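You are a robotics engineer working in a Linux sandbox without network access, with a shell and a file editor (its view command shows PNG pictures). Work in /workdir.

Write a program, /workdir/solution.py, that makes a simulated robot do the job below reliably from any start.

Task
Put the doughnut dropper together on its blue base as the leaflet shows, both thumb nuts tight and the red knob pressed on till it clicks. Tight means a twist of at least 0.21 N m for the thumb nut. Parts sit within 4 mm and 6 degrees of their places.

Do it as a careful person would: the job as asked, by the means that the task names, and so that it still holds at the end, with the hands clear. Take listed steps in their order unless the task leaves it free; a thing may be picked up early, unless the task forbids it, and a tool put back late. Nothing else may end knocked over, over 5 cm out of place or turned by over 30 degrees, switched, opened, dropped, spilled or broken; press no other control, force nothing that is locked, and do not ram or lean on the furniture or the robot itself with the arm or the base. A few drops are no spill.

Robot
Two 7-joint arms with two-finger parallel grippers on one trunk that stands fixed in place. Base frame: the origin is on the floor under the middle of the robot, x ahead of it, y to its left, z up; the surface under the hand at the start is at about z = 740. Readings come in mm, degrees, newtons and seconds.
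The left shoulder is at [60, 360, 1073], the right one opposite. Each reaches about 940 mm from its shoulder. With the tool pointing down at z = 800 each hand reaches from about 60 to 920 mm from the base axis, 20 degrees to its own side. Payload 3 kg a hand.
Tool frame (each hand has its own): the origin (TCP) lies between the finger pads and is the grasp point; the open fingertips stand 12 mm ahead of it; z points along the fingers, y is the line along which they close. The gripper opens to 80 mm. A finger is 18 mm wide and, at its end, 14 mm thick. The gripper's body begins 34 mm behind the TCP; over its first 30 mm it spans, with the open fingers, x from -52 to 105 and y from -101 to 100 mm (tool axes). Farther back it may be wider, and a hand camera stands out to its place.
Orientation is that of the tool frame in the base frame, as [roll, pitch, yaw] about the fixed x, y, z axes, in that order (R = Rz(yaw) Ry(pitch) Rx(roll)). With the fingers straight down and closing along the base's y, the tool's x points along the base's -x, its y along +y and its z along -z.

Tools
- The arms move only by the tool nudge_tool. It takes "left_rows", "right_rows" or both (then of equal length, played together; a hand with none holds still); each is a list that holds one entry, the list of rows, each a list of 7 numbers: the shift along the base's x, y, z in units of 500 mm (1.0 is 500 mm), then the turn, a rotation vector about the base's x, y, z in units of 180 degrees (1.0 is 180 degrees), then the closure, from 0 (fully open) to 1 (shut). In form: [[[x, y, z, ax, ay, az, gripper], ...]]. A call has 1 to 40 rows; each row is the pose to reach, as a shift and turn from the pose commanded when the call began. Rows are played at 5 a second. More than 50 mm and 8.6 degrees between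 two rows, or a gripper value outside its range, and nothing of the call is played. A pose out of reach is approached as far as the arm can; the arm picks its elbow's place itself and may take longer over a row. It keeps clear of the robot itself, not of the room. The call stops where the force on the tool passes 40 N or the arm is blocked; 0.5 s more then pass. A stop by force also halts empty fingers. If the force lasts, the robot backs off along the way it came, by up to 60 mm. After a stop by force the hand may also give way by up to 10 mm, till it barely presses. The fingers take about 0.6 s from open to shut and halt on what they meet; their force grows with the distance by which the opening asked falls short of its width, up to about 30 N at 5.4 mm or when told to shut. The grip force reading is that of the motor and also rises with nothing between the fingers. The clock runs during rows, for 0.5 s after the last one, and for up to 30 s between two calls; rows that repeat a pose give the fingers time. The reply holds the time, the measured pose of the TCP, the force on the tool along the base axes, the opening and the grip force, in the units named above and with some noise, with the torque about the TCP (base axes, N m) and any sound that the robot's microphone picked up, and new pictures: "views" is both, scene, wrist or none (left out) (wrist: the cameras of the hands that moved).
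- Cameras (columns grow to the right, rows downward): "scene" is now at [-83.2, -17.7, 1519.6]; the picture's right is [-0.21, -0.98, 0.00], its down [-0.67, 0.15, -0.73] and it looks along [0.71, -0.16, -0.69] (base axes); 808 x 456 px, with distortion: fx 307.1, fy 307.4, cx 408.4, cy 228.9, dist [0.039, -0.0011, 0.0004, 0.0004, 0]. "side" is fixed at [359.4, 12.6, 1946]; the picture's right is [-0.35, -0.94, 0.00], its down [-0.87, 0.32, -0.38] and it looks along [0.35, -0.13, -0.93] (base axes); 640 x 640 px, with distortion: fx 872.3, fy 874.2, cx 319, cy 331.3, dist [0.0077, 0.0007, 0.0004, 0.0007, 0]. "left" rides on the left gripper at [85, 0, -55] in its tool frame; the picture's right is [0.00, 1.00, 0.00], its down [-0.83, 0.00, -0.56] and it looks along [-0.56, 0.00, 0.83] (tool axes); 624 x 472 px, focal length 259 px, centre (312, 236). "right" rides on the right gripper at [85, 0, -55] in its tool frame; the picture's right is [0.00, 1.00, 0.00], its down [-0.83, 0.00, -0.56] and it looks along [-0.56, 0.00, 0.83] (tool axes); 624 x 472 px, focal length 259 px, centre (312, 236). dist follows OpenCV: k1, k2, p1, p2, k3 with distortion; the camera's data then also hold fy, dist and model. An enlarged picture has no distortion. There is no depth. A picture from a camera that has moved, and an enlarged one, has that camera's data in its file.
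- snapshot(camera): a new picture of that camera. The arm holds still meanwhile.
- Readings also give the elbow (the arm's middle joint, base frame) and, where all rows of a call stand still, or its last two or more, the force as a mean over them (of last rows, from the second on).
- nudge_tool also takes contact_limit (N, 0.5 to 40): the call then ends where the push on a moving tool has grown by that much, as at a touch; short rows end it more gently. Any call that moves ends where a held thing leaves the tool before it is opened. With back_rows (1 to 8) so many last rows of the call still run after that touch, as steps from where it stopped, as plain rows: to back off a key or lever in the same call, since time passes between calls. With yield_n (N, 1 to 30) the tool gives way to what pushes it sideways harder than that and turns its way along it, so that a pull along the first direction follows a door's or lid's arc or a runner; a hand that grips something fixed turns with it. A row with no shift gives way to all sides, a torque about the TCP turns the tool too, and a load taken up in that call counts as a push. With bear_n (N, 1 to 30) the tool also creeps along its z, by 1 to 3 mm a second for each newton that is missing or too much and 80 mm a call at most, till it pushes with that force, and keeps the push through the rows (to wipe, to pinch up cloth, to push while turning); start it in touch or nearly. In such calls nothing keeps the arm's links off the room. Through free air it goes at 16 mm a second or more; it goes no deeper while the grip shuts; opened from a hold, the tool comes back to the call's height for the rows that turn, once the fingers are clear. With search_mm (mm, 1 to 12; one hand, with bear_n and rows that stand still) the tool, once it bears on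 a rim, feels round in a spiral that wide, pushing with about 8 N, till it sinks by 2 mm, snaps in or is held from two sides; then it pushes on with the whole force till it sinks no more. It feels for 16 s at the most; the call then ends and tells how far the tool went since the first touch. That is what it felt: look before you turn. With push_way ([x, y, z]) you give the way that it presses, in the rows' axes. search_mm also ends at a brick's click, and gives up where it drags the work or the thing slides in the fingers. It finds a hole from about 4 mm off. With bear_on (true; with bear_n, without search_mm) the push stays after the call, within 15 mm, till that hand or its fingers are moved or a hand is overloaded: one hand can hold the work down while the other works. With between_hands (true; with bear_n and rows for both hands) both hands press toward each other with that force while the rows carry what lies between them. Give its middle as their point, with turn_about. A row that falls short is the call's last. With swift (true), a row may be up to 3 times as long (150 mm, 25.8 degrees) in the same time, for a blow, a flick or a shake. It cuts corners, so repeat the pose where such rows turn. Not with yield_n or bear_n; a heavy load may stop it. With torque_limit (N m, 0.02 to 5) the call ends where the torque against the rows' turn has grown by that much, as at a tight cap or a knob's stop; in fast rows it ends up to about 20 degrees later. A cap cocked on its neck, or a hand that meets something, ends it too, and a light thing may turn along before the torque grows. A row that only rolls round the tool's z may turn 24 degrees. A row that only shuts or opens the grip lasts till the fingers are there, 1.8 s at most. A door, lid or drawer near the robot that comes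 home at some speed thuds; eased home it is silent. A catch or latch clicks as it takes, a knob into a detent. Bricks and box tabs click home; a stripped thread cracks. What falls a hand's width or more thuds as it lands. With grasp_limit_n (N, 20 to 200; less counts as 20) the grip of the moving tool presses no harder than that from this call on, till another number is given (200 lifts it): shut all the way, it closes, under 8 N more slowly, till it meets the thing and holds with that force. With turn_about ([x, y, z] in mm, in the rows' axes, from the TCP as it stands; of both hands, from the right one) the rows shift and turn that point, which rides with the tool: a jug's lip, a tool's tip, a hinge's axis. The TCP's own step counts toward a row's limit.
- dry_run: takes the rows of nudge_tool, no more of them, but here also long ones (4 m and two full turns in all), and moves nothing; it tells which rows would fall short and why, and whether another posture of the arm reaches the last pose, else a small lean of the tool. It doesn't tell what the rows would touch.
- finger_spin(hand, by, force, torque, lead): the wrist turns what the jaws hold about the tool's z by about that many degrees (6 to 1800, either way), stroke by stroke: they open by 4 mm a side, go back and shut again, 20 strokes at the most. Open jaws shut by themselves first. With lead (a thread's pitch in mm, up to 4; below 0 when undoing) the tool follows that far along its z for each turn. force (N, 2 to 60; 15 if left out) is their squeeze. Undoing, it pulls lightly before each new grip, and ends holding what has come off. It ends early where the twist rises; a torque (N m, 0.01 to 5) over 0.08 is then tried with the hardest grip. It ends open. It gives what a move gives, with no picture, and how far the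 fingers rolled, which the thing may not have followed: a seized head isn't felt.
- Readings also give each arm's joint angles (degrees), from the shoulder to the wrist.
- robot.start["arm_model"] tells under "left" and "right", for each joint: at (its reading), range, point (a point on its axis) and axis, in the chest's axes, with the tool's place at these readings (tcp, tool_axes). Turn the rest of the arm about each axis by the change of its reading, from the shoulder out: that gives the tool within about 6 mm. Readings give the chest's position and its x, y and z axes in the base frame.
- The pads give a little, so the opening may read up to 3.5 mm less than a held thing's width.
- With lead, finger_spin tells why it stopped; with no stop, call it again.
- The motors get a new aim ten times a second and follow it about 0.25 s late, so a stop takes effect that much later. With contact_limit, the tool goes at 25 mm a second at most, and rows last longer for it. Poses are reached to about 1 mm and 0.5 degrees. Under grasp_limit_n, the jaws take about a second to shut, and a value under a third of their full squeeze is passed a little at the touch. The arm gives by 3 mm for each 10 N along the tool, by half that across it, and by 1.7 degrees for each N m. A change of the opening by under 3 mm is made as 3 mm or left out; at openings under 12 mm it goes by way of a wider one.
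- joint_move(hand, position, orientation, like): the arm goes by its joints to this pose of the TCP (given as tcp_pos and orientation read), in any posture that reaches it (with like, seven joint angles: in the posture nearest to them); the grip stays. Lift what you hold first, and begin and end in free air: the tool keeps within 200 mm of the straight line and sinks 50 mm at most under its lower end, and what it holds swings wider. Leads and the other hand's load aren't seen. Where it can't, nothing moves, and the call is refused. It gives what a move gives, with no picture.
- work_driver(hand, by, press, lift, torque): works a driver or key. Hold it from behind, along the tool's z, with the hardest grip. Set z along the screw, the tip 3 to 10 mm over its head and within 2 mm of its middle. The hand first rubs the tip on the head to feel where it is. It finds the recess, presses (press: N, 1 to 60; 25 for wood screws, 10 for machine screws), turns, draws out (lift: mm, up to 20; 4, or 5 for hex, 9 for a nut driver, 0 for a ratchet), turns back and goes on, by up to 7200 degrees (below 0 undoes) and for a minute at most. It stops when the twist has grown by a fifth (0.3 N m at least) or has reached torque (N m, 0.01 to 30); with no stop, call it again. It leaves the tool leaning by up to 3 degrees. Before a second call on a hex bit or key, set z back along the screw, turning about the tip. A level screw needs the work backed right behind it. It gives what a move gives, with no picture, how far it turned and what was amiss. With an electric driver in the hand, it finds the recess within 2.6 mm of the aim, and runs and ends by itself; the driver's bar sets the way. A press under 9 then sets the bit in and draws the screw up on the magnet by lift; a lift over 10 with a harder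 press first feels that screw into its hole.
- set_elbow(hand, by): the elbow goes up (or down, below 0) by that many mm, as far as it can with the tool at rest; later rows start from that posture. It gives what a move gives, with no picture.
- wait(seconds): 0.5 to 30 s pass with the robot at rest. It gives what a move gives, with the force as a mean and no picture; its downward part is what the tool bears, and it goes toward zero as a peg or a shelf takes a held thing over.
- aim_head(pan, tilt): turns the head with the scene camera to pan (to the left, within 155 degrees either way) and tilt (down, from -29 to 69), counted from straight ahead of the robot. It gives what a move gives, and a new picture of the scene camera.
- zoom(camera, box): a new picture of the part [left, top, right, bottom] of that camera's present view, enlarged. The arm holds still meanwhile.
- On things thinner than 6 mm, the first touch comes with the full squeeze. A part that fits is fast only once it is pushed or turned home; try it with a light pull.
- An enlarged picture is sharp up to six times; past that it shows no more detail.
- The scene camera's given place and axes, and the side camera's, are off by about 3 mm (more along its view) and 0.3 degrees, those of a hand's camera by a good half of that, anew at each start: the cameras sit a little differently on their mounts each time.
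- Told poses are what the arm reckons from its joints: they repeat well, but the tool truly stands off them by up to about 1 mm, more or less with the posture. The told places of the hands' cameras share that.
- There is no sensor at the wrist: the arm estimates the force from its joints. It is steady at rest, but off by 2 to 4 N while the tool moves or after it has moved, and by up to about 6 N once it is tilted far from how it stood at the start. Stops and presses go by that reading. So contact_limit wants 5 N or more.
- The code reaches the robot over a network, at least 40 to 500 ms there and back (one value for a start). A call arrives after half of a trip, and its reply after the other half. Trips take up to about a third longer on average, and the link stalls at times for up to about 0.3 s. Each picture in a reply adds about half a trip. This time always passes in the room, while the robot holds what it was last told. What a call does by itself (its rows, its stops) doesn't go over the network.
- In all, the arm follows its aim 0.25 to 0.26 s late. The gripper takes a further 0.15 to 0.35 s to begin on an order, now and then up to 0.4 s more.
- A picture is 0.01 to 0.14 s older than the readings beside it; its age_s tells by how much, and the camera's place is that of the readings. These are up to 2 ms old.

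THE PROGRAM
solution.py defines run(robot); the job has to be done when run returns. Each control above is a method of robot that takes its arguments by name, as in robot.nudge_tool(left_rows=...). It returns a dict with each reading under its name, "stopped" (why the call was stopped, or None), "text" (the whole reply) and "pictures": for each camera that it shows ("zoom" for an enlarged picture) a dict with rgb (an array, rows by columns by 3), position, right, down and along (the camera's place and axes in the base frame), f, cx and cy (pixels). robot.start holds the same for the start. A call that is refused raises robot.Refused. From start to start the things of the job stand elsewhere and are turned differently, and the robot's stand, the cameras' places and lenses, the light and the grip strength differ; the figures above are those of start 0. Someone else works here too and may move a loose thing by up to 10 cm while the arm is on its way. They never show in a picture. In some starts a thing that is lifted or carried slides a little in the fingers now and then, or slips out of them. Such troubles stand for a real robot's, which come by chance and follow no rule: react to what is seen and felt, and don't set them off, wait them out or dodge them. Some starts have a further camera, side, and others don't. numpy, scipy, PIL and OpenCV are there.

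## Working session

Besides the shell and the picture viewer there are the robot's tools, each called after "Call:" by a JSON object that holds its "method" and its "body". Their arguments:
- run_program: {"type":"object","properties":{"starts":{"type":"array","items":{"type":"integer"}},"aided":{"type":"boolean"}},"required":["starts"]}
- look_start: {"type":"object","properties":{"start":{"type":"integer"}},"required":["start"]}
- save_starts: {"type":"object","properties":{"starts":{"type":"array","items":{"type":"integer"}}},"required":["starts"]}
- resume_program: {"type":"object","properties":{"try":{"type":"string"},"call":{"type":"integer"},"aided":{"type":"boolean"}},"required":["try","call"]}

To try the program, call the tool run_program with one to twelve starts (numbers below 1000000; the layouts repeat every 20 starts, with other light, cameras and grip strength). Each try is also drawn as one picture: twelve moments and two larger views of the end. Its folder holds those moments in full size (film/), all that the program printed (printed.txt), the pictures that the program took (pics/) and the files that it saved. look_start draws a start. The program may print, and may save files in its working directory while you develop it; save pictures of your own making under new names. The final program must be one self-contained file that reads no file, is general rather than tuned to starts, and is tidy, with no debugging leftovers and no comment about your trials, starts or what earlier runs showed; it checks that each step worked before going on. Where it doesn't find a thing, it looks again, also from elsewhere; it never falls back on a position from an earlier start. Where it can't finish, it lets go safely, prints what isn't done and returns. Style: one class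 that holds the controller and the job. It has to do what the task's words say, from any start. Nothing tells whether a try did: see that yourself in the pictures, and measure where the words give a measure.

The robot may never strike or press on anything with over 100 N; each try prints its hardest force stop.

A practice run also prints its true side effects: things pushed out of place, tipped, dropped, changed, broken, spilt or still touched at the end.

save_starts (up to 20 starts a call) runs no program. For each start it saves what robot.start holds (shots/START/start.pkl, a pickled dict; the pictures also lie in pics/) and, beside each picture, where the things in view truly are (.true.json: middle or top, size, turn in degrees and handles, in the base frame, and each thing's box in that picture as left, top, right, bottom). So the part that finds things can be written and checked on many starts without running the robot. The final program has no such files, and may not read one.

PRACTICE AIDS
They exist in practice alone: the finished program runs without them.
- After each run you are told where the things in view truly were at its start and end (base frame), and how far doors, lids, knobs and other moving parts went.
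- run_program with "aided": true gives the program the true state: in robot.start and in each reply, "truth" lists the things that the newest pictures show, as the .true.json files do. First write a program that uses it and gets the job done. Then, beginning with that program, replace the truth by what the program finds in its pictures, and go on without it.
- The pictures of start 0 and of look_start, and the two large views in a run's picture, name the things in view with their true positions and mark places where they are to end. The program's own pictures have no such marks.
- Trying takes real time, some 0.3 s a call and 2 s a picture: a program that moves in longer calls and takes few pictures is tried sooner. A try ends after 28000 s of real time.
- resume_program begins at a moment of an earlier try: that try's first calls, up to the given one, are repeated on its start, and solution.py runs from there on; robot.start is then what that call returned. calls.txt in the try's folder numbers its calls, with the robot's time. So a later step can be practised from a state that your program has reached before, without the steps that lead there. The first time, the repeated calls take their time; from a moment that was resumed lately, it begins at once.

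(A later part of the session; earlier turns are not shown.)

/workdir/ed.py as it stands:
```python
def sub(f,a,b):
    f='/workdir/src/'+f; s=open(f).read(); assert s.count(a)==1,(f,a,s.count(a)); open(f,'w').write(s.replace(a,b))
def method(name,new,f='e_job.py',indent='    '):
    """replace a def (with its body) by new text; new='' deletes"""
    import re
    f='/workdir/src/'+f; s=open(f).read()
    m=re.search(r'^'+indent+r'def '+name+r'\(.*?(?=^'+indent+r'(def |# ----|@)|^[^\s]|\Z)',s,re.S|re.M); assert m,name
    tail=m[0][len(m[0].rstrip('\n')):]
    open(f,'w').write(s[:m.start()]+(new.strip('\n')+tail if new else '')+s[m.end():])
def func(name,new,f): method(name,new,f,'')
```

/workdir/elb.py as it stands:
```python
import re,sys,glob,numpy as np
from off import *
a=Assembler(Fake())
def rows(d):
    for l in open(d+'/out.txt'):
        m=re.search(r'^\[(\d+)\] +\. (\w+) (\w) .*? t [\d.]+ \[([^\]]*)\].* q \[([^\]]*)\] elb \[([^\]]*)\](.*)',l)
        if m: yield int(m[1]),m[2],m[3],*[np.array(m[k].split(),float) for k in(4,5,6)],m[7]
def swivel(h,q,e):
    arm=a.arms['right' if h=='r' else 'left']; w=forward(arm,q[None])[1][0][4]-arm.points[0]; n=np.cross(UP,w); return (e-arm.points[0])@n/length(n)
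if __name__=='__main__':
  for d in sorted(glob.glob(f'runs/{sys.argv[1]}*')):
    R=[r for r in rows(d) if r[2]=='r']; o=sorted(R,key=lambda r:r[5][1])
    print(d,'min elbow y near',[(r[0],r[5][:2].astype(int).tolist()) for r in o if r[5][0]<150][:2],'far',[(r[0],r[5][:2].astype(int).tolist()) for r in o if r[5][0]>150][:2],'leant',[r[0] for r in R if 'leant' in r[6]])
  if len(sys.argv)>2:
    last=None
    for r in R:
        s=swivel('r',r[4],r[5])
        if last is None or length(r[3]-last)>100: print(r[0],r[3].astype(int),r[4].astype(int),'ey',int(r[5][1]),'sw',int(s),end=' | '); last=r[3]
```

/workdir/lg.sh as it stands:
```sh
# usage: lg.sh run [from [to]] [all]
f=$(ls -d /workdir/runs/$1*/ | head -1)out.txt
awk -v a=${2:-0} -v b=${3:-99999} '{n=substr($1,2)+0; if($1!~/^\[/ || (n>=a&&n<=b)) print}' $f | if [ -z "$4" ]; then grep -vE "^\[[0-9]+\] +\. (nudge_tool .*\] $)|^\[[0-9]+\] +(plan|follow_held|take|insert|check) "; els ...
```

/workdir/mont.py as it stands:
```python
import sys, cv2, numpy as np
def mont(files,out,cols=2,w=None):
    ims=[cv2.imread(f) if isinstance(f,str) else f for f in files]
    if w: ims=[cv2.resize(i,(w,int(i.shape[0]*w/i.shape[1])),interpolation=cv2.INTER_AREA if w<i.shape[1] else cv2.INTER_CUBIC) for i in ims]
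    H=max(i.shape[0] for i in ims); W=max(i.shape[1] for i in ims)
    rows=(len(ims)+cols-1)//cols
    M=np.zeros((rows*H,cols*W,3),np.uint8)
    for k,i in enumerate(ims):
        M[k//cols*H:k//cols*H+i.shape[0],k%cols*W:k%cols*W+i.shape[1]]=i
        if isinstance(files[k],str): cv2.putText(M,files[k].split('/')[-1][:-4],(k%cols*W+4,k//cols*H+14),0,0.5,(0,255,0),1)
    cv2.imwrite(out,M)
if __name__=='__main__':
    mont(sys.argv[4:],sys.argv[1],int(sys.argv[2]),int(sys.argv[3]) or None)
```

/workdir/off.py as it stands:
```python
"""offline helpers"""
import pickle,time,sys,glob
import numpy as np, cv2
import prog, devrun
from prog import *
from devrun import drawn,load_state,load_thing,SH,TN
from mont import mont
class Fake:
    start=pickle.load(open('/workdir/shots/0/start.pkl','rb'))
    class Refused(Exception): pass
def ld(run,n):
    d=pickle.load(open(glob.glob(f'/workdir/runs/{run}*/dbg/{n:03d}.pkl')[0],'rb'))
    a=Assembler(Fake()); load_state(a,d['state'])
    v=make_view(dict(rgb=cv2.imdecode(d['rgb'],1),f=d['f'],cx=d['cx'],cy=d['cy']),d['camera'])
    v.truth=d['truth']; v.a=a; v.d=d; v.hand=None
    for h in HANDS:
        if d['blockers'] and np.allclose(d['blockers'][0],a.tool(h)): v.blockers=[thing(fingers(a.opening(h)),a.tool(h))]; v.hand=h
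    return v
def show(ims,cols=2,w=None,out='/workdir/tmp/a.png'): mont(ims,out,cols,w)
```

Call:
{"method": "run_program", "body": {"starts": [0,9,10,11,12,13,14,15,16,17,18,19], "aided": true}}

```text
start 0: the program ran to its end; ended at 874 s after 273 calls; force stops 0; side effects: none; picture: runs/019_start0/film.png
truly, at the start (base frame, mm): dropper base middle [746.0, -130.0, 807.0], turned -89.0 degrees; drip pan middle [693.0, 160.0, 764.0], turned -89.0 degrees; bridge plate middle [691.0, -385.0, 770.0], turned -89.0 degrees; forming sleeve middle [783.0, -299.0, 774.0], turned -89.0 degrees; batter hopper middle [818.0, 126.0, 795.0], turned -89.0 degrees; dropper plunger middle [810.0, -454.0, 839.0], turned 1.0 degrees; spacer tube middle [734.0, 25.0, 787.0], turned -89.0 degrees; spacer tube middle [794.0, 26.0, 787.0], turned -89.0 degrees; plunger knob middle [784.0, -379.0, 766.0], turned -179.0 degrees; thumb nut middle [669.0, 69.0, 760.0], turned -179.0 degrees; thumb nut middle [670.0, 9.0, 760.0], turned -179.0 degrees
truly, at the end (base frame, mm): dropper base middle [746.0, -130.0, 807.0], turned -89.0 degrees; drip pan middle [745.0, -130.0, 779.0], turned -103.0 degrees; bridge plate middle [746.0, -129.0, 841.0], turned -90.0 degrees; forming sleeve middle [745.0, -128.0, 834.0], turned -149.0 degrees; batter hopper middle [745.0, -129.0, 887.0], turned -146.0 degrees; dropper plunger middle [746.0, -128.0, 898.0], turned 91.0 degrees; spacer tube middle [745.0, -50.0, 802.0], turned 17.0 degrees; spacer tube middle [746.0, -209.0, 802.0], turned -60.0 degrees; plunger knob middle [746.0, -128.0, 989.0], turned -134.0 degrees; thumb nut middle [746.0, -210.0, 853.0], turned 145.0 degrees; thumb nut middle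 [745.0, -50.0, 853.0], turned -138.0 degrees

start 9: the program ran to its end; ended at 858 s after 267 calls; force stops 0; side effects: none; picture: runs/019_start9/film.png
truly, at the start (base frame, mm): dropper base middle [734.0, -122.0, 807.0], turned -93.0 degrees; drip pan middle [702.0, 170.0, 764.0], turned -93.0 degrees; bridge plate middle [661.0, -373.0, 770.0], turned -93.0 degrees; forming sleeve middle [759.0, -294.0, 774.0], turned -93.0 degrees; batter hopper middle [824.0, 128.0, 795.0], turned -93.0 degrees; dropper plunger middle [775.0, -450.0, 839.0], turned -3.0 degrees; spacer tube middle [734.0, 33.0, 787.0], turned -93.0 degrees; spacer tube middle [794.0, 29.0, 787.0], turned -93.0 degrees; plunger knob middle [754.0, -374.0, 766.0], turned 177.0 degrees; thumb nut middle [671.0, 82.0, 760.0], turned 177.0 degrees; thumb nut middle [668.0, 22.0, 760.0], turned 177.0 degrees; doughnut dropper board middle [794.0, -126.0, 762.0], turned -93.0 degrees
truly, at the end (base frame, mm): dropper base middle [734.0, -122.0, 807.0], turned -93.0 degrees; drip pan middle [734.0, -123.0, 779.0], turned -127.0 degrees; bridge plate middle [734.0, -123.0, 841.0], turned -93.0 degrees; forming sleeve middle [734.0, -122.0, 834.0], turned -22.0 degrees; batter hopper middle [736.0, -123.0, 887.0], turned -157.0 degrees; dropper plunger middle [736.0, -122.0, 898.0], turned 87.0 degrees; spacer tube middle [730.0, -203.0, 802.0], turned 158.0 degrees; spacer tube middle [738.0, -43.0, 802.0], turned -159.0 degrees; plunger knob middle [736.0, -122.0, 989.0], turned -156.0 degrees; thumb nut middle [738.0, -43.0, 853.0], turned 153.0 degrees; thumb nut middle [729.0, -202.0, 853.0], turned -144.0 degrees
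truly, parts that move: pedal bin lid turns from 0 (shut) to 94 (open) degrees: -0 at the start, -0 to -0 on the way, -0 at the end

start 10: the program ran to its end; ended at 667 s after 178 calls; force stops 0; side effects: none; picture: runs/019_start10/film.png
truly, at the start (base frame, mm): dropper base middle [761.0, -125.0, 807.0], turned -89.0 degrees; drip pan middle [707.0, 164.0, 764.0], turned -89.0 degrees; bridge plate middle [706.0, -381.0, 770.0], turned -89.0 degrees; forming sleeve middle [798.0, -295.0, 774.0], turned -89.0 degrees; batter hopper middle [832.0, 131.0, 795.0], turned -89.0 degrees; dropper plunger middle [825.0, -449.0, 839.0], turned 1.0 degrees; spacer tube middle [749.0, 30.0, 787.0], turned -89.0 degrees; spacer tube middle [809.0, 31.0, 787.0], turned -89.0 degrees; plunger knob middle [799.0, -374.0, 766.0], turned -179.0 degrees; thumb nut middle [683.0, 74.0, 760.0], turned -179.0 degrees; thumb nut middle [684.0, 14.0, 760.0], turned -179.0 degrees; doughnut dropper board middle [821.0, -124.0, 762.0], turned -89.0 degrees
truly, at the end (base frame, mm): dropper base middle [758.0, -126.0, 807.0], turned -90.0 degrees; drip pan middle [758.0, -126.0, 779.0], turned -119.0 degrees; bridge plate middle [758.0, -125.0, 841.0], turned -90.0 degrees; forming sleeve middle [798.0, -294.0, 774.0], turned -89.0 degrees; batter hopper middle [832.0, 131.0, 795.0], turned -89.0 degrees; dropper plunger middle [825.0, -449.0, 839.0], turned 1.0 degrees; spacer tube middle [758.0, -206.0, 802.0], turned 0.0 degrees; spacer tube middle [759.0, -45.0, 802.0], turned -151.0 degrees; plunger knob middle [799.0, -374.0, 766.0], turned -179.0 degrees; thumb nut middle [759.0, -46.0, 854.0], turned 112.0 degrees; thumb nut middle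 [758.0, -206.0, 853.0], turned -153.0 degrees
forming sleeve: no hand can get at it or bring it on from where it is
forming sleeve: no hand can get at it or bring it on from where it is
forming sleeve: no hand can get at it or bring it on from where it is
forming sleeve: no hand can get at it or bring it on from where it is
forming sleeve: no hand can get at it or bring it on from where it is
forming sleeve: no hand can get at it or bring it on from where it is
CRASH

start 11: the program ran to its end; ended at 931 s after 277 calls; force stops 0; side effects: none; picture: runs/019_start11/film.png
truly, at the start (base frame, mm): dropper base middle [749.0, -119.0, 807.0], turned -92.0 degrees; drip pan middle [708.0, 173.0, 764.0], turned -92.0 degrees; bridge plate middle [682.0, -372.0, 770.0], turned -92.0 degrees; forming sleeve middle [778.0, -290.0, 774.0], turned -92.0 degrees; batter hopper middle [832.0, 134.0, 795.0], turned -92.0 degrees; dropper plunger middle [798.0, -445.0, 839.0], turned -2.0 degrees; spacer tube middle [744.0, 37.0, 787.0], turned -92.0 degrees; spacer tube middle [804.0, 35.0, 787.0], turned -92.0 degrees; plunger knob middle [775.0, -370.0, 766.0], turned 178.0 degrees; thumb nut middle [680.0, 84.0, 760.0], turned 178.0 degrees; thumb nut middle [678.0, 24.0, 760.0], turned 178.0 degrees; doughnut dropper board middle [808.0, -121.0, 762.0], turned -92.0 degrees
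truly, at the end (base frame, mm): dropper base middle [748.0, -119.0, 807.0], turned -92.0 degrees; drip pan middle [749.0, -120.0, 779.0], turned -33.0 degrees; bridge plate middle [748.0, -119.0, 841.0], turned 88.0 degrees; forming sleeve middle [749.0, -119.0, 834.0], turned -154.0 degrees; batter hopper middle [749.0, -120.0, 887.0], turned -148.0 degrees; dropper plunger middle [749.0, -119.0, 898.0], turned 88.0 degrees; spacer tube middle [745.0, -199.0, 802.0], turned -114.0 degrees; spacer tube middle [751.0, -39.0, 802.0], turned -123.0 degrees; plunger knob middle [749.0, -119.0, 989.0], turned -124.0 degrees; thumb nut middle [751.0, -39.0, 853.0], turned 161.0 degrees; thumb nut middle [745.0, -199.0, 853.0], turned -158.0 degrees
truly, parts that move: pedal bin lid turns from 0 (shut) to 94 (open) degrees: -0 at the start, -0 to -0 on the way, -0 at the end

start 12: the program ran to its end; ended at 941 s after 290 calls; force stops 0; side effects: none; picture: runs/019_start12/film.png
truly, at the start (base frame, mm): dropper base middle [765.0, -124.0, 807.0], turned -91.0 degrees; drip pan middle [719.0, 166.0, 764.0], turned -91.0 degrees; bridge plate middle [704.0, -378.0, 770.0], turned -91.0 degrees; forming sleeve middle [798.0, -295.0, 774.0], turned -91.0 degrees; batter hopper middle [843.0, 130.0, 795.0], turned -91.0 degrees; dropper plunger middle [821.0, -450.0, 839.0], turned -1.0 degrees; spacer tube middle [757.0, 31.0, 787.0], turned -91.0 degrees; spacer tube middle [817.0, 30.0, 787.0], turned -91.0 degrees; plunger knob middle [797.0, -375.0, 766.0], turned 179.0 degrees; thumb nut middle [692.0, 77.0, 760.0], turned 179.0 degrees; thumb nut middle [692.0, 17.0, 760.0], turned 179.0 degrees; doughnut dropper board middle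 [825.0, -125.0, 762.0], turned -91.0 degrees
truly, at the end (base frame, mm): dropper base middle [765.0, -124.0, 807.0], turned -91.0 degrees; drip pan middle [765.0, -125.0, 779.0], turned -30.0 degrees; bridge plate middle [765.0, -124.0, 841.0], turned -91.0 degrees; forming sleeve middle [766.0, -124.0, 834.0], turned -137.0 degrees; batter hopper middle [766.0, -124.0, 887.0], turned -137.0 degrees; dropper plunger middle [768.0, -124.0, 898.0], turned 93.0 degrees; spacer tube middle [766.0, -45.0, 802.0], turned -113.0 degrees; spacer tube middle [764.0, -204.0, 802.0], turned -32.0 degrees; plunger knob middle [770.0, -124.0, 989.0], turned -131.0 degrees; thumb nut middle [764.0, -204.0, 853.0], turned 146.0 degrees; thumb nut middle [766.0, -44.0, 853.0], turned -138.0 degrees
thumb nut: it slipped out of the fingers
knob: it slipped out of the fingers

start 13: the program ran to its end; ended at 878 s after 268 calls; force stops 0; side effects: none; picture: runs/019_start13/film.png
truly, at the start (base frame, mm): dropper base middle [771.0, -122.0, 807.0], turned -90.0 degrees; drip pan middle [723.0, 169.0, 764.0], turned -90.0 degrees; bridge plate middle [712.0, -376.0, 770.0], turned -90.0 degrees; forming sleeve middle [806.0, -292.0, 774.0], turned -90.0 degrees; batter hopper middle [848.0, 133.0, 795.0], turned -90.0 degrees; dropper plunger middle [830.0, -447.0, 839.0], turned 0.0 degrees; spacer tube middle [762.0, 33.0, 787.0], turned -90.0 degrees; spacer tube middle [822.0, 33.0, 787.0], turned -90.0 degrees; plunger knob middle [805.0, -372.0, 766.0], turned 180.0 degrees; thumb nut middle [697.0, 79.0, 760.0], turned 180.0 degrees; thumb nut middle [697.0, 19.0, 760.0], turned 180.0 degrees; doughnut dropper board middle [831.0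, -122.0, 762.0], turned -90.0 degrees
truly, at the end (base frame, mm): dropper base middle [771.0, -122.0, 807.0], turned -91.0 degrees; drip pan middle [770.0, -123.0, 779.0], turned -136.0 degrees; bridge plate middle [770.0, -123.0, 841.0], turned -91.0 degrees; forming sleeve middle [770.0, -122.0, 834.0], turned -151.0 degrees; batter hopper middle [770.0, -122.0, 887.0], turned -106.0 degrees; dropper plunger middle [770.0, -121.0, 898.0], turned 74.0 degrees; spacer tube middle [770.0, -202.0, 802.0], turned -122.0 degrees; spacer tube middle [771.0, -42.0, 802.0], turned -151.0 degrees; plunger knob middle [770.0, -121.0, 989.0], turned -137.0 degrees; thumb nut middle [772.0, -42.0, 853.0], turned 159.0 degrees; thumb nut middle [770.0, -202.0, 853.0], turned -153.0 degrees

start 14: the program ran to its end; ended at 878 s after 267 calls; force stops 0; side effects: none; picture: runs/019_start14/film.png
truly, at the start (base frame, mm): dropper base middle [746.0, -122.0, 807.0], turned -91.0 degrees; drip pan middle [702.0, 169.0, 764.0], turned -91.0 degrees; bridge plate middle [683.0, -375.0, 770.0], turned -91.0 degrees; forming sleeve middle [777.0, -292.0, 774.0], turned -91.0 degrees; batter hopper middle [826.0, 132.0, 795.0], turned -91.0 degrees; dropper plunger middle [799.0, -448.0, 839.0], turned -1.0 degrees; spacer tube middle [739.0, 34.0, 787.0], turned -91.0 degrees; spacer tube middle [799.0, 32.0, 787.0], turned -91.0 degrees; plunger knob middle [776.0, -372.0, 766.0], turned 179.0 degrees; thumb nut middle [675.0, 80.0, 760.0], turned 179.0 degrees; thumb nut middle [674.0, 20.0, 760.0], turned 179.0 degrees; doughnut dropper board middle [806.0, -123.0, 762.0], turned -91.0 degrees
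truly, at the end (base frame, mm): dropper base middle [745.0, -121.0, 807.0], turned -91.0 degrees; drip pan middle [745.0, -121.0, 779.0], turned -122.0 degrees; bridge plate middle [745.0, -121.0, 841.0], turned -91.0 degrees; forming sleeve middle [746.0, -121.0, 834.0], turned -152.0 degrees; batter hopper middle [747.0, -121.0, 887.0], turned -152.0 degrees; dropper plunger middle [747.0, -120.0, 898.0], turned 89.0 degrees; spacer tube middle [748.0, -42.0, 802.0], turned 13.0 degrees; spacer tube middle [743.0, -202.0, 802.0], turned -33.0 degrees; plunger knob middle [748.0, -120.0, 989.0], turned -123.0 degrees; thumb nut middle [743.0, -201.0, 853.0], turned 145.0 degrees; thumb nut middle [747.0, -41.0, 853.0], turned -144.0 degrees

start 15: the program ran to its end; ended at 94 s after 38 calls; force stops 0; side effects: none; picture: runs/019_start15/film.png
truly, at the start (base frame, mm): dropper base middle [762.0, -127.0, 807.0], turned -91.0 degrees; drip pan middle [716.0, 164.0, 764.0], turned -91.0 degrees; bridge plate middle [701.0, -381.0, 770.0], turned -91.0 degrees; forming sleeve middle [795.0, -297.0, 774.0], turned -91.0 degrees; batter hopper middle [841.0, 127.0, 795.0], turned -91.0 degrees; dropper plunger middle [818.0, -453.0, 839.0], turned -1.0 degrees; spacer tube middle [754.0, 28.0, 787.0], turned -91.0 degrees; spacer tube middle [814.0, 27.0, 787.0], turned -91.0 degrees; plunger knob middle [794.0, -377.0, 766.0], turned 179.0 degrees; thumb nut middle [690.0, 74.0, 760.0], turned 179.0 degrees; thumb nut middle [689.0, 14.0, 760.0], turned 179.0 degrees; doughnut dropper board middle [822.0, -128.0, 762.0], turned -91.0 degrees
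truly, at the end (base frame, mm): dropper base middle [762.0, -127.0, 807.0], turned -91.0 degrees; drip pan middle [767.0, -128.0, 782.0], turned -28.0 degrees; bridge plate middle [701.0, -381.0, 770.0], turned -91.0 degrees; forming sleeve middle [795.0, -297.0, 774.0], turned -91.0 degrees; batter hopper middle [841.0, 127.0, 795.0], turned -91.0 degrees; dropper plunger middle [818.0, -453.0, 839.0], turned -1.0 degrees; spacer tube middle [754.0, 28.0, 787.0], turned -91.0 degrees; spacer tube middle [814.0, 27.0, 787.0], turned -91.0 degrees; plunger knob middle [794.0, -377.0, 766.0], turned 179.0 degrees; thumb nut middle [690.0, 74.0, 760.0], turned 179.0 degrees; thumb nut middle [689.0, 14.0, 760.0], turned 179.0 degrees
drip pan: it slipped out of the fingers
drip pan: no hand can get at it or bring it on from where it is
drip pan: no hand can get at it or bring it on from where it is
drip pan: no hand can get at it or bring it on from where it is
drip pan: no hand can get at it or bring it on from where it is
drip pan: no hand can get at it or bring it on from where it is
CRASH

start 16: the program ran to its end; ended at 961 s after 287 calls; force stops 0; side effects: none; picture: runs/019_start16/film.png
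truly, at the start (base frame, mm): dropper base middle [748.0, -121.0, 807.0], turned -89.0 degrees; drip pan middle [691.0, 168.0, 764.0], turned -89.0 degrees; bridge plate middle [697.0, -377.0, 770.0], turned -89.0 degrees; forming sleeve middle [788.0, -290.0, 774.0], turned -89.0 degrees; batter hopper middle [817.0, 136.0, 795.0], turned -89.0 degrees; dropper plunger middle [817.0, -444.0, 839.0], turned 1.0 degrees; spacer tube middle [734.0, 34.0, 787.0], turned -89.0 degrees; spacer tube middle [794.0, 36.0, 787.0], turned -89.0 degrees; plunger knob middle [790.0, -370.0, 766.0], turned -179.0 degrees; thumb nut middle [668.0, 77.0, 760.0], turned -179.0 degrees; thumb nut middle [670.0, 17.0, 760.0], turned -179.0 degrees
truly, at the end (base frame, mm): dropper base middle [747.0, -121.0, 807.0], turned -88.0 degrees; drip pan middle [747.0, -120.0, 779.0], turned -118.0 degrees; bridge plate middle [747.0, -120.0, 841.0], turned -88.0 degrees; forming sleeve middle [748.0, -121.0, 834.0], turned -127.0 degrees; batter hopper middle [749.0, -121.0, 887.0], turned -145.0 degrees; dropper plunger middle [749.0, -120.0, 898.0], turned 92.0 degrees; spacer tube middle [750.0, -200.0, 802.0], turned 4.0 degrees; spacer tube middle [745.0, -41.0, 802.0], turned -132.0 degrees; plunger knob middle [750.0, -120.0, 989.0], turned -146.0 degrees; thumb nut middle [745.0, -41.0, 853.0], turned 163.0 degrees; thumb nut middle [750.0, -200.0, 853.0], turned -154.0 degrees
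knob: it doesn't sit right

start 17: the program ran to its end; ended at 264 s after 134 calls; force stops 0; side effects: drop bridge is still touched; picture: runs/019_start17/film.png
truly, at the start (base frame, mm): dropper base middle [766.0, -122.0, 807.0], turned -91.0 degrees; drip pan middle [720.0, 168.0, 764.0], turned -91.0 degrees; bridge plate middle [706.0, -377.0, 770.0], turned -91.0 degrees; forming sleeve middle [800.0, -293.0, 774.0], turned -91.0 degrees; batter hopper middle [844.0, 132.0, 795.0], turned -91.0 degrees; dropper plunger middle [823.0, -448.0, 839.0], turned -1.0 degrees; spacer tube middle [758.0, 33.0, 787.0], turned -91.0 degrees; spacer tube middle [818.0, 32.0, 787.0], turned -91.0 degrees; plunger knob middle [799.0, -373.0, 766.0], turned 179.0 degrees; thumb nut middle [694.0, 78.0, 760.0], turned 179.0 degrees; thumb nut middle [693.0, 18.0, 760.0], turned 179.0 degrees; doughnut dropper board middle [826.0, -123.0, 762.0], turned -91.0 degrees
truly, at the end (base frame, mm): dropper base middle [767.0, -122.0, 807.0], turned -91.0 degrees; drip pan middle [767.0, -123.0, 779.0], turned -31.0 degrees; bridge plate middle [767.0, -121.0, 1001.0], turned -90.0 degrees; forming sleeve middle [800.0, -293.0, 774.0], turned -91.0 degrees; batter hopper middle [844.0, 132.0, 795.0], turned -91.0 degrees; dropper plunger middle [823.0, -448.0, 839.0], turned -1.0 degrees; spacer tube middle [766.0, -202.0, 802.0], turned -122.0 degrees; spacer tube middle [767.0, -43.0, 802.0], turned -151.0 degrees; plunger knob middle [799.0, -373.0, 766.0], turned 179.0 degrees; thumb nut middle [694.0, 78.0, 760.0], turned 179.0 degrees; thumb nut middle [693.0, 18.0, 760.0], turned 179.0 degrees; doughnut dropper board middle [826.0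, -123.0, 762.0], turned -91.0 degrees; leaflet middle [1107.0, -183.0, 873.0], turned -89.0 degrees
bridge plate: it doesn't go into its place
bridge plate: no hand can get at it or bring it on from where it is
bridge plate: no hand can get at it or bring it on from where it is
bridge plate: no hand can get at it or bring it on from where it is
bridge plate: no hand can get at it or bring it on from where it is
bridge plate: no hand can get at it or bring it on from where it is
CRASH

start 18: the program ran to its end; ended at 842 s after 277 calls; force stops 0; side effects: none; picture: runs/019_start18/film.png
truly, at the start (base frame, mm): dropper base middle [770.0, -118.0, 807.0], turned -90.0 degrees; drip pan middle [720.0, 172.0, 764.0], turned -90.0 degrees; bridge plate middle [712.0, -373.0, 770.0], turned -90.0 degrees; forming sleeve middle [805.0, -288.0, 774.0], turned -90.0 degrees; batter hopper middle [845.0, 137.0, 795.0], turned -90.0 degrees; dropper plunger middle [830.0, -443.0, 839.0], turned 0.0 degrees; spacer tube middle [760.0, 37.0, 787.0], turned -90.0 degrees; spacer tube middle [820.0, 37.0, 787.0], turned -90.0 degrees; plunger knob middle [805.0, -368.0, 766.0], turned -180.0 degrees; thumb nut middle [695.0, 82.0, 760.0], turned -180.0 degrees; thumb nut middle [695.0, 22.0, 760.0], turned -180.0 degrees
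truly, at the end (base frame, mm): dropper base middle [768.0, -118.0, 807.0], turned -90.0 degrees; drip pan middle [769.0, -118.0, 779.0], turned -132.0 degrees; bridge plate middle [768.0, -117.0, 841.0], turned 90.0 degrees; forming sleeve middle [768.0, -118.0, 834.0], turned -143.0 degrees; batter hopper middle [769.0, -118.0, 887.0], turned -135.0 degrees; dropper plunger middle [770.0, -117.0, 898.0], turned 90.0 degrees; spacer tube middle [768.0, -197.0, 802.0], turned -121.0 degrees; spacer tube middle [768.0, -38.0, 802.0], turned -165.0 degrees; plunger knob middle [770.0, -117.0, 989.0], turned -127.0 degrees; thumb nut middle [768.0, -38.0, 853.0], turned 159.0 degrees; thumb nut middle [769.0, -198.0, 853.0], turned -154.0 degrees

start 19: the program ran to its end; ended at 906 s after 274 calls; force stops 0; side effects: none; picture: runs/019_start19/film.png
truly, at the start (base frame, mm): dropper base middle [770.0, -118.0, 807.0], turned -90.0 degrees; drip pan middle [720.0, 172.0, 764.0], turned -90.0 degrees; bridge plate middle [712.0, -373.0, 770.0], turned -90.0 degrees; forming sleeve middle [805.0, -288.0, 774.0], turned -90.0 degrees; batter hopper middle [845.0, 137.0, 795.0], turned -90.0 degrees; dropper plunger middle [830.0, -443.0, 839.0], turned 0.0 degrees; spacer tube middle [760.0, 37.0, 787.0], turned -90.0 degrees; spacer tube middle [820.0, 37.0, 787.0], turned -90.0 degrees; plunger knob middle [805.0, -368.0, 766.0], turned 180.0 degrees; thumb nut middle [695.0, 82.0, 760.0], turned -180.0 degrees; thumb nut middle [695.0, 22.0, 760.0], turned -180.0 degrees; doughnut dropper board middle [830.0, -118.0, 762.0], turned -90.0 degrees
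truly, at the end (base frame, mm): dropper base middle [769.0, -118.0, 807.0], turned -90.0 degrees; drip pan middle [769.0, -118.0, 779.0], turned -134.0 degrees; bridge plate middle [769.0, -118.0, 841.0], turned -90.0 degrees; forming sleeve middle [770.0, -118.0, 834.0], turned -150.0 degrees; batter hopper middle [770.0, -118.0, 887.0], turned -135.0 degrees; dropper plunger middle [770.0, -117.0, 898.0], turned 90.0 degrees; spacer tube middle [769.0, -198.0, 802.0], turned -121.0 degrees; spacer tube middle [770.0, -39.0, 802.0], turned -136.0 degrees; plunger knob middle [770.0, -117.0, 989.0], turned -121.0 degrees; thumb nut middle [769.0, -38.0, 853.0], turned 160.0 degrees; thumb nut middle [769.0, -198.0, 853.0], turned -156.0 degrees
```

```bash
cd /workdir; grep -c leant runs/019*/out.txt | grep -v :0; python elb.py 019 | cut -c1-160; bash lg.sh 019_start10 150 180 all | cut -c1-260 | grep -v "^\[17[1-9]" | head -40
```

```text
runs/019_start0 min elbow y near [(1, [64, -358]), (273, [-40, -358])] far [(187, [348, -369]), (181, [345, -368])] leant []
runs/019_start10 min elbow y near [(8, [-40, -364]), (58, [-39, -364])] far [(81, [308, -368]), (83, [324, -368])] leant []
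runs/019_start11 min elbow y near [(8, [-39, -357]), (19, [-40, -357])] far [(224, [333, -359]), (1, [159, -357])] leant []
runs/019_start12 min elbow y near [(21, [-39, -358]), (116, [-39, -358])] far [(81, [315, -371]), (80, [332, -365])] leant []
runs/019_start13 min elbow y near [(8, [-39, -358]), (61, [-39, -357])] far [(221, [360, -371]), (220, [353, -368])] leant []
runs/019_start14 min elbow y near [(8, [-39, -358]), (197, [-39, -358])] far [(82, [305, -370]), (81, [324, -364])] leant []
runs/019_start15 min elbow y near [(8, [-39, -358]), (21, [-39, -357])] far [(7, [177, -345]), (16, [175, -340])] leant []
runs/019_start16 min elbow y near [(1, [12, -357]), (8, [-39, -357])] far [(215, [350, -365]), (216, [350, -365])] leant []
runs/019_start17 min elbow y near [(8, [-40, -364]), (60, [-40, -364])] far [(85, [308, -366]), (87, [322, -366])] leant []
runs/019_start18 min elbow y near [(61, [-39, -358]), (8, [-40, -357])] far [(84, [307, -365]), (229, [360, -362])] leant []
runs/019_start19 min elbow y near [(8, [-39, -365]), (67, [-38, -364])] far [(224, [361, -361]), (225, [361, -361])] leant []
runs/019_start9 min elbow y near [(8, [-40, -358]), (194, [-40, -358])] far [(85, [315, -362]), (86, [315, -362])] leant []
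[150] fit thumb nut [150] sup 0.98 [760.4 -45.1 904.8] tilt 0.4 d [0.1 0. -0.1] err [0.4 -0.1 -0.2] ttilt 0
[150] -> held change [-0.1 -0. 0.1] [0. -0. 0.]
[151] . nudge_tool r 5 t 486.9 [760.4 -47.2 882.5] o 26.6 F [-0.8, 1.0, -0.9] q [25 53 -1 64 0 63 -20] 
[152] . nudge_tool r 3 t 488.1 [759.6 -46.1 881.2] o 26.6 F [-0.3, 1.0, -0.8] q [25 54 -1 64 0 63 -20] 
[153] . nudge_tool r 3 t 489.4 [759.7 -46.4 881.5] o 26.6 F [-0.9, 1.1, -0.9] q [25 53 -1 65 0 62 -20] 
[154] . nudge_tool r 4 {'contact_limit': 7} t 491.0 [759.7 -46.3 867. ] o 26.6 F [-1.1, 0.8, 0.9] q [25 54 -1 65 0 61 -20] stopped in row 4 (right hand): TOUCH
[155] . nudge_tool r 2 t 492.3 [759.7 -46.3 867. ] o 40.7 F [-1.3, 0.8, 0.7] q [25 54 -1 65 0 61 -20] 
[156] . nudge_tool r 3 t 493.6 [759.8 -47.1 891.6] o 40.7 F [-1.3, 1.0, -0.3] q [25 52 -1 65 0 63 -20] 
[156] check right thumb nut (real 695s)
[157] . nudge_tool r 5 t 495.4 [759.9 -46.4 937. ] o 79.6 F [-0.3, 1.9, 0.3] q [25 50 -1 63 0 68 -20] 
[158] fit thumb nut [158] sup 0.99 [760.3 -46.2 859.8] tilt 0.2 d [-0.1 0.1 0.5] err [1.3 -0.2 -0.2] ttilt 0
[158] tighten thumb nut (real 697s)
[159] . nudge_tool r 16 t 500.0 [649.5 -269.8 1140.1] o 79.6 F [-1.4, 0.7, 0.5] q [18 6 -10 100 1 73 8] 
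[160] . joint_move r {'position': [650.044, -270.076, 1139.9797015950169], 'orientation': [180.0, 1.2722218725854067e-14, 180.0], 'like': [22.845644914208332, 6.622130471005935, -15.0, 100.18260568687978, 1.7782005964223637, 73.42
[161] . nudge_tool r 17 t 505.1 [760.7 -46.6 891.8] o 45.8 F [-1.8, 0.6, 1.0] q [25 52 -2 65 2 63 -20] 
[162] . nudge_tool r 1 {'contact_limit': 7} t 506.0 [760.7 -46.7 891.7] o 45.8 F [-1.6, 0.4, 0.9] q [25 52 -2 65 2 63 -21] 
[163] . nudge_tool r 5 {'contact_limit': 7} t 507.6 [759.6 -45.9 866.2] o 45.8 F [-0.6, 0.7, 0.5] q [25 54 -2 66 2 60 -21] 
[164] . finger_spin r {'by': 1800, 'lead': 1.25, 'torque': 0.3} t 572.4 [759.6 -46.2 861.2] o 41.8 F [-0.3, 1.0, -1.1] q [33 55 -14 66 14 60 104] fingers rolled: 1030.0 | strokes: 7
[165] . finger_spin r {'by': 1800, 'lead': 1.25, 'torque': 0.3} t 643.4 [759.6 -46. 856.9] o 42.0 F [-0.7, 1.8, -0.7] q [22 55 4 66 -4 59 10] fingers rolled: 797.0 | strokes: 7 | stopped: the twist at the wrist rose to the torque 
[166] . nudge_tool r 2 t 644.7 [759.6 -46. 856.9] o 50.2 F [-0.7, 1.7, -0.7] q [22 55 4 66 -4 59 10] 
[167] . nudge_tool r 3 t 645.9 [759.8 -46.3 882.2] o 50.2 F [0.0, 0.8, -0.5] q [21 53 4 66 -4 61 9] 
[168] . nudge_tool r 5 t 647.8 [759.4 -46.3 927.2] o 80.1 F [1.3, 0.8, 0.8] q [21 50 4 65 -4 66 9] 
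[169] fit base [169] sup 0.55 [758.3 -127.2 808.2] tilt 0.0 d [0.1 0.1 -0.1] err [0.3 -1.2 1.2] ttilt 0
[169] check right thumb nut (real 869s)
[170] . nudge_tool r 5 t 650.2 [759.7 -46.3 972.2] o 80.1 F [-0.6, 2.4, 0.1] q [21 47 5 62 -4 71 9] 
 File "/workdir/devrun.py", line 99, in run
 else: a.run()
 ~~~~~^^
 File "/workdir/prog.py", line 1362, in run
 self.persist(step.shape.name, self.mount, step)
 ~~~~~~~~~~~~^^^^^^^^^^^^^^^^^^^^^^^^^^^^^^^^^^^
 File "/workdir/prog.py", line 1357, in persist
 raise RuntimeError(name)
RuntimeError: forming sleeve
```

```bash
cd /workdir && bash lg.sh 019_start15 20 36 all | cut -c1-220 | head -36; echo; bash lg.sh 019_start17 88 130 | cut -c1-200 | grep -v "held change" | head -40
```

```text
[20] . nudge_tool r 15 t 54.7 [649.5 -269.8 1139.8] o 79.9 F [-0.9, -0.7, 0.0] q [20 6 -12 100 2 73 8] 
[21] . joint_move r {'position': [440.044, -359.676, 1139.9846816428299], 'orientation': [179.99999999999997, 0.0, -90.00000000000003], 'like': [-0.02448707565967447, -32.27403152979256, 0.0, 139.84782758466537, 0.004139
[22] . joint_move l {'position': [649.756, 270.324, 1139.9846816428299], 'orientation': [180.0, 1.2722218725854067e-14, 180.0], 'like': [22.887814356018435, 6.624490170380463, -15.0, 100.20077426615777, 1.787809406684851
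[23] . nudge_tool l 17 t 65.1 [717.7 224.1 834.5] o 79.9 F [1.1, 0.7, -1.5] q [15 39 -7 99 31 44 -14] 
[24] fit drip pan [24] sup 0.97 [716.6 163.6 764.2] tilt 0.0 d [-0.2 0.5 1.3] err [0.6 -0.4 0.2] ttilt 0
[24] plan drip pan drip pan (real 118s)
[24] -> left final cost 0.93 yaw/lean (0, 17) (59, 17) [716.6 204.3 773.6] [727.8 -105.9 788.7]
[25] . nudge_tool l 5 t 68.2 [716.1 211.4 797.9] o 23.4 F [2.1, 2.0, -1.0] q [15 43 -5 98 33 40 -14] 
[26] . nudge_tool l 1 {'contact_limit': 7} t 69.0 [716.1 211.1 796.7] o 23.4 F [1.5, 2.3, -0.7] q [15 43 -5 98 32 40 -14] 
[27] . nudge_tool l 5 {'contact_limit': 7} t 70.6 [717.2 204.7 774.1] o 23.4 F [1.2, -1.2, 1.0] q [15 46 -4 96 33 39 -14] 
[28] . nudge_tool l 2 t 72.3 [717.7 204.6 774.9] o 3.5 F [2.0, -1.8, 1.5] q [15 46 -4 96 33 39 -14] 
[29] . nudge_tool l 4 t 73.7 [717.2 205.2 819.6] o 3.4 F [0.7, 0.4, -1.0] q [16 41 -6 98 31 42 -12] 
[29] follow_held (real 130s)
[30] fit drip pan [30] sup 0.96 [717.6 164.9 808.5] tilt 1.4 d [-0.5 1.2 0.8] err [0.6 -0.1 0.5] ttilt 1
[30] -> held change [-1.4 1.1 -0.2] [-1. 0.1 0.1]
[30] plan drip pan drip pan (real 131s)
[30] -> left final cost 0.69 yaw/lean (0, 18) (59, 18) [715.6 204.5 819. ] [727.7 -106.4 789.4]
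[30] insert drip pan (real 131s)
[31] . nudge_tool l 21 t 79.2 [728. -106.4 827.7] o 0.0 F [0.5, 2.0, -0.5] q [49 61 -21 68 25 36 83] stopped in row 20 (left hand): the held thing left the tool; the commanded pose is now the measured one
[31] TROUBLE it slipped out of the fingers
[31] recover (real 137s)
[31] survey (real 137s)
[32] . nudge_tool l 22 t 84.4 [650.3 270.7 1140. ] o 0.0 F [1.4, -0.3, 1.0] q [34 7 -27 100 4 74 6] 
[33] . joint_move l {'position': [439.756, 360.324, 1139.9846816428299], 'orientation': [-179.99999999999997, 0.0, 90.00000000000003], 'like': [0.03508109828824317, -32.281233946000135, 0.0, 139.8361104673887, 0.00214230
[34] fit base [34] sup 0.84 [762.9 -126.8 808.9] tilt 0.0 d [1.8 -0. -0.1] err [0.9 0.2 1.9] ttilt 0
[34] fit spacer tube [34] sup 0.94 [755.8 28.2 786. ] tilt 0.0 d [0.1 0. -0.1] err [1.8 0.2 -1. ] ttilt 0
[34] fit spacer tube [34] sup 0.96 [815.2 27.9 786. ] tilt 0.0 d [0. 0.1 -0.1] err [1.2 0.9 -1. ] ttilt 0
[34] fit bridge plate [34] sup 0.95 [701.2 -380.7 769.2] tilt 0.0 d [-0. 0.1 0. ] err [0.2 0.3 -0.8] ttilt 0
[34] fit thumb nut [34] sup 0.99 [690.8 74.2 759.1] tilt 0.0 d [0.1 0. -0. ] err [0.8 0.2 -0.9] ttilt 0
[34] fit thumb nut [34] sup 0.97 [690. 14.2 759. ] tilt 0.0 d [-0. 0. -0.] err [1. 0.2 -1. ] ttilt 0
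[34] fit forming sleeve [34] sup 0.84 [796.7 -297.4 772.7] tilt 0.0 d [-0. 0. -0.] err [1.7 -0.4 -1.3] ttilt 0
[34] fit batter hopper [34] sup 0.87 [842.2 127.6 794.1] tilt 0.0 d [0.1 0.1 -0.2] err [1.2 0.6 -0.9] ttilt 0
[34] fit plunger [34] sup 0.88 [819.7 -452.8 838.3] tilt 0.0 d [-0.2 0.2 -0. ] err [1.7 0.2 -0.7] ttilt 0
[34] fit knob [34] sup 0.75 [794.8 -377.6 765. ] tilt 0.0 d [-0. 0. -0.] err [0.8 -0.6 -1. ] ttilt 0
[34] fit drip pan [34] sup 0.65 [769.6 -127.8 779.3] tilt 0.0 d [-1. 1.3 0.2] err [2.6 0.2 -2.7] ttilt 5
[34] fit drip pan [34] sup 0.84 [932.8 157.3 763.8] tilt 0.0 d [-1.8 -0.5 -0.1] err [165.8 285.3 -18.2] ttilt 5

[92] fit bridge plate [92] sup 0.8 [706.4 -376.3 816. ] tilt 0.6 d [-0. -0.4 0.4] err [0.4 0.7 1. ] ttilt 0
[92] -> right final cost 0.09 yaw/lean (89, 1) (89, 1) [706.4 -377.1 819.3] [766.4 -123.4 845.3]
[95] fit base [95] sup 0.9 [766.9 -122.3 810.1] tilt 0.0 d [-0.5 -0. 0.5] err [0.9 -0.3 3.1] ttilt 0
[97] fit bridge plate [97] sup 0.58 [766. -124.2 901.3] tilt 0.7 d [0.1 -0.7 0.8] err [-1. -1.2 2.3] ttilt 0
[101] . nudge_tool r 7 {'contact_limit': 7} t 213.6 [768.8 -120.1 873.9] o 69.3 F [1.9, -0.9, 1.7] q [17 49 2 73 -1 58 -70] stopped in row 3 (right hand): TOUCH
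[102] . nudge_tool r 6 {'contact_limit': 7} t 214.7 [768.4 -120.5 873.9] o 69.3 F [1.3, 0.0, 1.3] q [17 49 2 73 -1 58 -70] stopped in row 3 (right hand): TOUCH
[105] fit base [105] sup 0.76 [766.9 -122.1 810.2] tilt 0.0 d [-0.1 0.1 0.2] err [0.9 -0.1 3.2] ttilt 0
[107] fit bridge plate [107] sup 0.6 [767. -122. 903.2] tilt 0.8 d [0. -1.1 1. ] err [-1. -2. 2.2] ttilt 1
[109] . nudge_tool r 7 {'contact_limit': 7} t 223.4 [768. -120.2 874.2] o 69.3 F [0.6, -0.3, 1.5] q [16 49 3 74 -1 58 -70] stopped in row 3 (right hand): TOUCH
[110] . nudge_tool r 7 {'contact_limit': 7} t 224.5 [768.2 -120.3 874.1] o 69.3 F [1.0, -0.5, 2.2] q [16 49 3 73 -1 58 -70] stopped in row 3 (right hand): TOUCH
[113] fit base [113] sup 0.79 [766.7 -121.9 810.3] tilt 0.0 d [-0.1 0.2 0.1] err [0.7 0.1 3.3] ttilt 0
[115] fit bridge plate [115] sup 0.69 [767.5 -122.5 902.3] tilt 0.9 d [0.2 0.3 -0. ] err [-0.5 -1.5 2.3] ttilt 0
[117] . nudge_tool r 7 {'contact_limit': 7} t 233.6 [767.4 -121.3 873.5] o 69.3 F [0.1, 0.4, 2.2] q [15 49 4 74 -1 57 -69] stopped in row 3 (right hand): TOUCH
[118] . nudge_tool r 6 {'contact_limit': 7} t 234.7 [767.1 -121.5 872.6] o 69.3 F [1.4, 0.2, 0.1] q [15 49 4 75 -1 57 -69] stopped in row 2 (right hand): TOUCH
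[121] fit base [121] sup 0.78 [767. -122.2 810.3] tilt 0.0 d [0.3 -0.3 -0. ] err [1. -0.2 3.3] ttilt 0
[123] fit bridge plate [123] sup 0.74 [766.7 -122.6 904. ] tilt 4.4 d [0. 0.2 0.2] err [-0.3 -1.6 2. ] ttilt 3
[127] . nudge_tool r 7 {'contact_limit': 7} t 246.9 [768.7 -121.2 861.7] o 69.3 F [0.7, -1.2, 3.0] q [12 49 7 76 1 54 -71] stopped in row 5 (right hand): TOUCH
[128] . nudge_tool r 4 {'contact_limit': 7} t 248.0 [767.8 -121.4 861.6] o 69.3 F [0.4, -0.5, 2.6] q [12 49 7 77 1 53 -71] stopped in row 3 (right hand): TOUCH
[129] TROUBLE it doesn't go into its place
[129] recover (real 336s)
[130] TROUBLE no hand can get at it or bring it on from where it is
[130] recover (real 339s)
 File "/workdir/devrun.py", line 99, in run
 else: a.run()
 ~~~~~^^
 File "/workdir/prog.py", line 1362, in run
 self.persist(step.shape.name, self.mount, step)
 ~~~~~~~~~~~~^^^^^^^^^^^^^^^^^^^^^^^^^^^^^^^^^^^
 File "/workdir/prog.py", line 1357, in persist
 raise RuntimeError(name)
RuntimeError: bridge plate
```

```bash
cd /workdir && for s in 0 9 10 11 12 13 14 16 18 19; do echo -n "$s: "; grep finger_spin runs/019_start$s/out.txt | sed -E "s/.*\} t [0-9.]+ \[ *([0-9.]+) +(-?[0-9.]+) +([0-9.]+) *\].*rolled: (-?[0-9.]+) \| strokes: ([0-9]+)( \| stopped: (.{12}))?.*/(\1 \2 \3 r\4 s\5 \7)/" | tr '\n' ' '; echo; done; grep -h "TRUTH" runs/019_start10/out.txt | cut -c1-120 | tail; bash lg.sh 019_start13 232 270 | cut -c1-200 | grep -vE "held change|-> right"
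```

```text
0: (744.7 -49.3 863.3 r1040.0 s7 ) (744.8 -50. 859.8 r890.0 s6 ) (744.7 -49.2 859.1 r543.0 s7 ) (744.7 -49.3 858.9 r39.0 s2 the twist at) (746.5 -209.5 862.9 r1040.0 s7 ) (746.5 -208.6 859.3 r900.0 s6 ) (746. -209.5 858.5 r298.0 s4 the twist at) 
9: (729.3 -202.3 865.9 r1040.0 s7 ) (729.2 -203. 862.9 r900.0 s6 ) (729.3 -202.6 862.1 r286.0 s4 the twist at) (738.3 -42.8 864.4 r1030.0 s7 ) (737.9 -43. 862. r900.0 s6 ) (738. -43.1 861.8 r235.0 s5 the twist at) 
10: (761.8 -205.1 860. r1040.0 s7 ) (761.7 -204. 857.6 r720.0 s7 ) (759. -205.8 856.9 r427.0 s7 the twist at) (759.6 -46.2 861.2 r1030.0 s7 ) (759.6 -46. 856.9 r797.0 s7 the twist at) 
11: (745.3 -198.9 862.9 r1040.0 s7 ) (745.2 -198.9 859.8 r890.0 s6 ) (744.7 -199.4 859.5 r397.0 s5 the twist at) (750.9 -39.2 864.1 r1030.0 s7 ) (750.9 -38.9 861.7 r900.0 s6 ) (750.9 -39.5 861. r388.0 s5 the twist at) 
12: (766.1 -45.1 864. r1030.0 s7 ) (765.8 -44.5 860.9 r900.0 s6 ) (765.9 -44.4 860.7 r312.0 s5 the twist at) (763.8 -203.9 864.3 r1040.0 s7 ) (763.5 -204.4 861.7 r890.0 s6 ) (763.6 -204.4 860.6 r375.0 s5 the twist at) 
13: (769.9 -202.2 866.1 r1040.0 s7 ) (770.2 -202.4 863.7 r890.0 s6 ) (770.2 -202. 863.4 r752.0 s8 the twist at) (771.7 -43.3 865.2 r1030.0 s7 ) (771.6 -42.7 862.4 r900.0 s6 ) (771.5 -42.6 861. r397.0 s5 the twist at) 
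14: (746.8 -41. 864.6 r1030.0 s7 ) (747.1 -41.8 861.7 r900.0 s6 ) (747.8 -40.4 861.6 r594.0 s9 ) (748.1 -40.5 861.7 r12.0 s2 the twist at) (743. -200.5 863.5 r1040.0 s7 ) (743. -201. 859.8 r900.0 s6 ) (742.6 -201. 859.6 r269.0 s4 the twist at) 
16: (749.7 -201.2 865.5 r1040.0 s7 ) (749.6 -201.4 863.4 r900.0 s6 ) (749.5 -201.8 862.2 r234.0 s5 the twist at) (745.5 -41.2 865.5 r1030.0 s7 ) (745.4 -40.9 861.9 r900.0 s6 ) (745.1 -40.8 861.5 r488.0 s7 the twist at) 
18: (769.4 -198.8 864.2 r1030.0 s7 ) (769. -197.7 863. r900.0 s6 ) (768.5 -199.1 862.2 r235.0 s5 the twist at) (769.3 -38.5 864.3 r1030.0 s7 ) (768. -37.9 861.7 r900.0 s6 ) (768.3 -38.2 861.2 r235.0 s5 the twist at) 
19: (769.8 -197. 863.4 r1030.0 s7 ) (769.6 -198. 859.9 r900.0 s6 ) (769.8 -198.4 859.4 r353.0 s6 the twist at) (769.8 -37.6 863.2 r1030.0 s7 ) (769.7 -38.1 859.9 r900.0 s6 ) (769.3 -37.4 858.3 r307.0 s5 the twist at) 
[53]      TRUTH moved spacer tube [762.0, -206.0, 802.0] yaw 2.0 tilt 0
[74]      TRUTH moved spacer tube [759.0, -45.0, 802.0] yaw -148.0 tilt 0
[129]     TRUTH moved thumb nut [761.0, -205.0, 854.0] yaw -143.0 tilt 0
[130]     TRUTH moved spacer tube [758.0, -207.0, 802.0] yaw 0.0 tilt 0
[130]     TRUTH moved thumb nut [758.0, -206.0, 853.0] yaw -155.0 tilt 0
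[237] fit plunger [237] sup 0.48 [769.2 -121.9 897.9] tilt 0.2 d [0.1 -0.2 0.1] err [0.2 0.1 -0.1] ttilt 0
[237] mount knob (real 987s)
[239] . joint_move r {'position': [650.0, -269.8, 1139.8185609784462], 'orientation': [180.0, 1.2722218725854067e-14, 180.0], 'like': [22.864133362995887, 6.632659027988478, -15.0, 100.2365316345774, 
[241] fit knob [241] sup 0.75 [805.4 -372.1 765.7] tilt 0.0 d [-0.6 0.2 0.6] err [0.4 -0.1 -0.3] ttilt 0
[247] fit knob [247] sup 0.76 [803.7 -371.7 812.4] tilt 0.2 d [-0.9 0. 0.4] err [-1.3 0.3 0.4] ttilt 0
[249] fit base [249] sup 0.67 [770.3 -122.5 809.2] tilt 0.0 d [0.2 -0.1 -0.1] err [-0.7 -0.5 2.2] ttilt 0
[250] fit base [250] sup 0.64 [770.1 -122.2 809.2] tilt 0.0 d [-0.2 0.4 0. ] err [-0.9 -0.2 2.2] ttilt 0
[251] fit knob [251] sup 0.78 [770.1 -123. 1035.7] tilt 0.3 d [-0.1 -0.1 0.1] err [-0.9 0. 0.7] ttilt 0
[253] . nudge_tool r 4 {'contact_limit': 7} t 851.6 [770.9 -120.9 994. ] o 31.1 F [-0.1, 1.1, 0.5] q [19 43 -1 66 1 72 -26] stopped in row 4 (right hand): TOUCH
[257] fit knob [257] sup 0.7 [769.4 -121.6 990. ] tilt 0.4 d [-0.1 0.1 0.3] err [0.4 -0.6 0. ] ttilt 0
[257] press (real 1020s)
[259] . joint_move r {'position': [650.0, -269.8, 1139.8185609784462], 'orientation': [180.0, 1.2722218725854067e-14, 180.0], 'like': [22.864133362995887, 6.632659027988478, -15.0, 100.2365316345774, 
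[263] . nudge_tool r 18 {'contact_limit': 16} t 868.7 [769.2 -122. 1015. ] o 0.0 F [-0.7, 0.5, -0.4] q [22 40 -6 68 4 71 -12] heard: snap | stopped in row 10 (right hand): TOUCH
[268] . joint_move r {'position': [440.0, -359.8, 1139.8185609784462], 'orientation': [179.99999999999997, 0.0, -90.00000000000003], 'like': [0.008562039131341147, -32.28075556704589, 0.0, 139.8777547
[268] END real 1034
```

```bash
cd /workdir && python mont.py tmp/a.png 3 520 runs/019_start17/dbg/092.jpg runs/019_start17/dbg/097.jpg runs/019_start17/dbg/095.jpg runs/019_start10/dbg/169.jpg runs/019_start10/dbg/171.jpg runs/019_start15/dbg/034.jpg; grep -E "^\[17[0-3]\]" runs/019_start10/out.txt | sed -E 's/ +/ /g' | cut -c1-150 | head
```

```text
[170] . nudge_tool r 5 t 650.2 [759.7 -46.3 972.2] o 80.1 F [-0.6, 2.4, 0.1] q [21 47 5 62 -4 71 9] elb [ 326 -249 1226] 
[171] fit thumb nut [171] sup 0.97 [759.3 -46.4 853.7] tilt 0.2 d [-0.2 -0.2 0.4] err [ 0.3 -0.4 -0.3] ttilt 0
[171] mount forming sleeve (real 871s)
[171] take forming sleeve forming sleeve (real 871s)
[171] plan forming sleeve forming sleeve (real 871s)
[171] TROUBLE no hand can get at it or bring it on from where it is
[171] recover (real 872s)
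[171] survey (real 872s)
[172] . nudge_tool r 15 t 655.5 [ 649.8 -270.1 1139.9] o 80.1 F [-0.6, 0.9, -1.1] q [ 10 6 -2 101 0 73 8] elb [ 174 -342 1378] 
[173] . joint_move r {'position': [440.044, -360.076, 1139.9797015950169], 'orientation': [179.99999999999997, 0.0, -90.00000000000003], 'like': [-0.0
```

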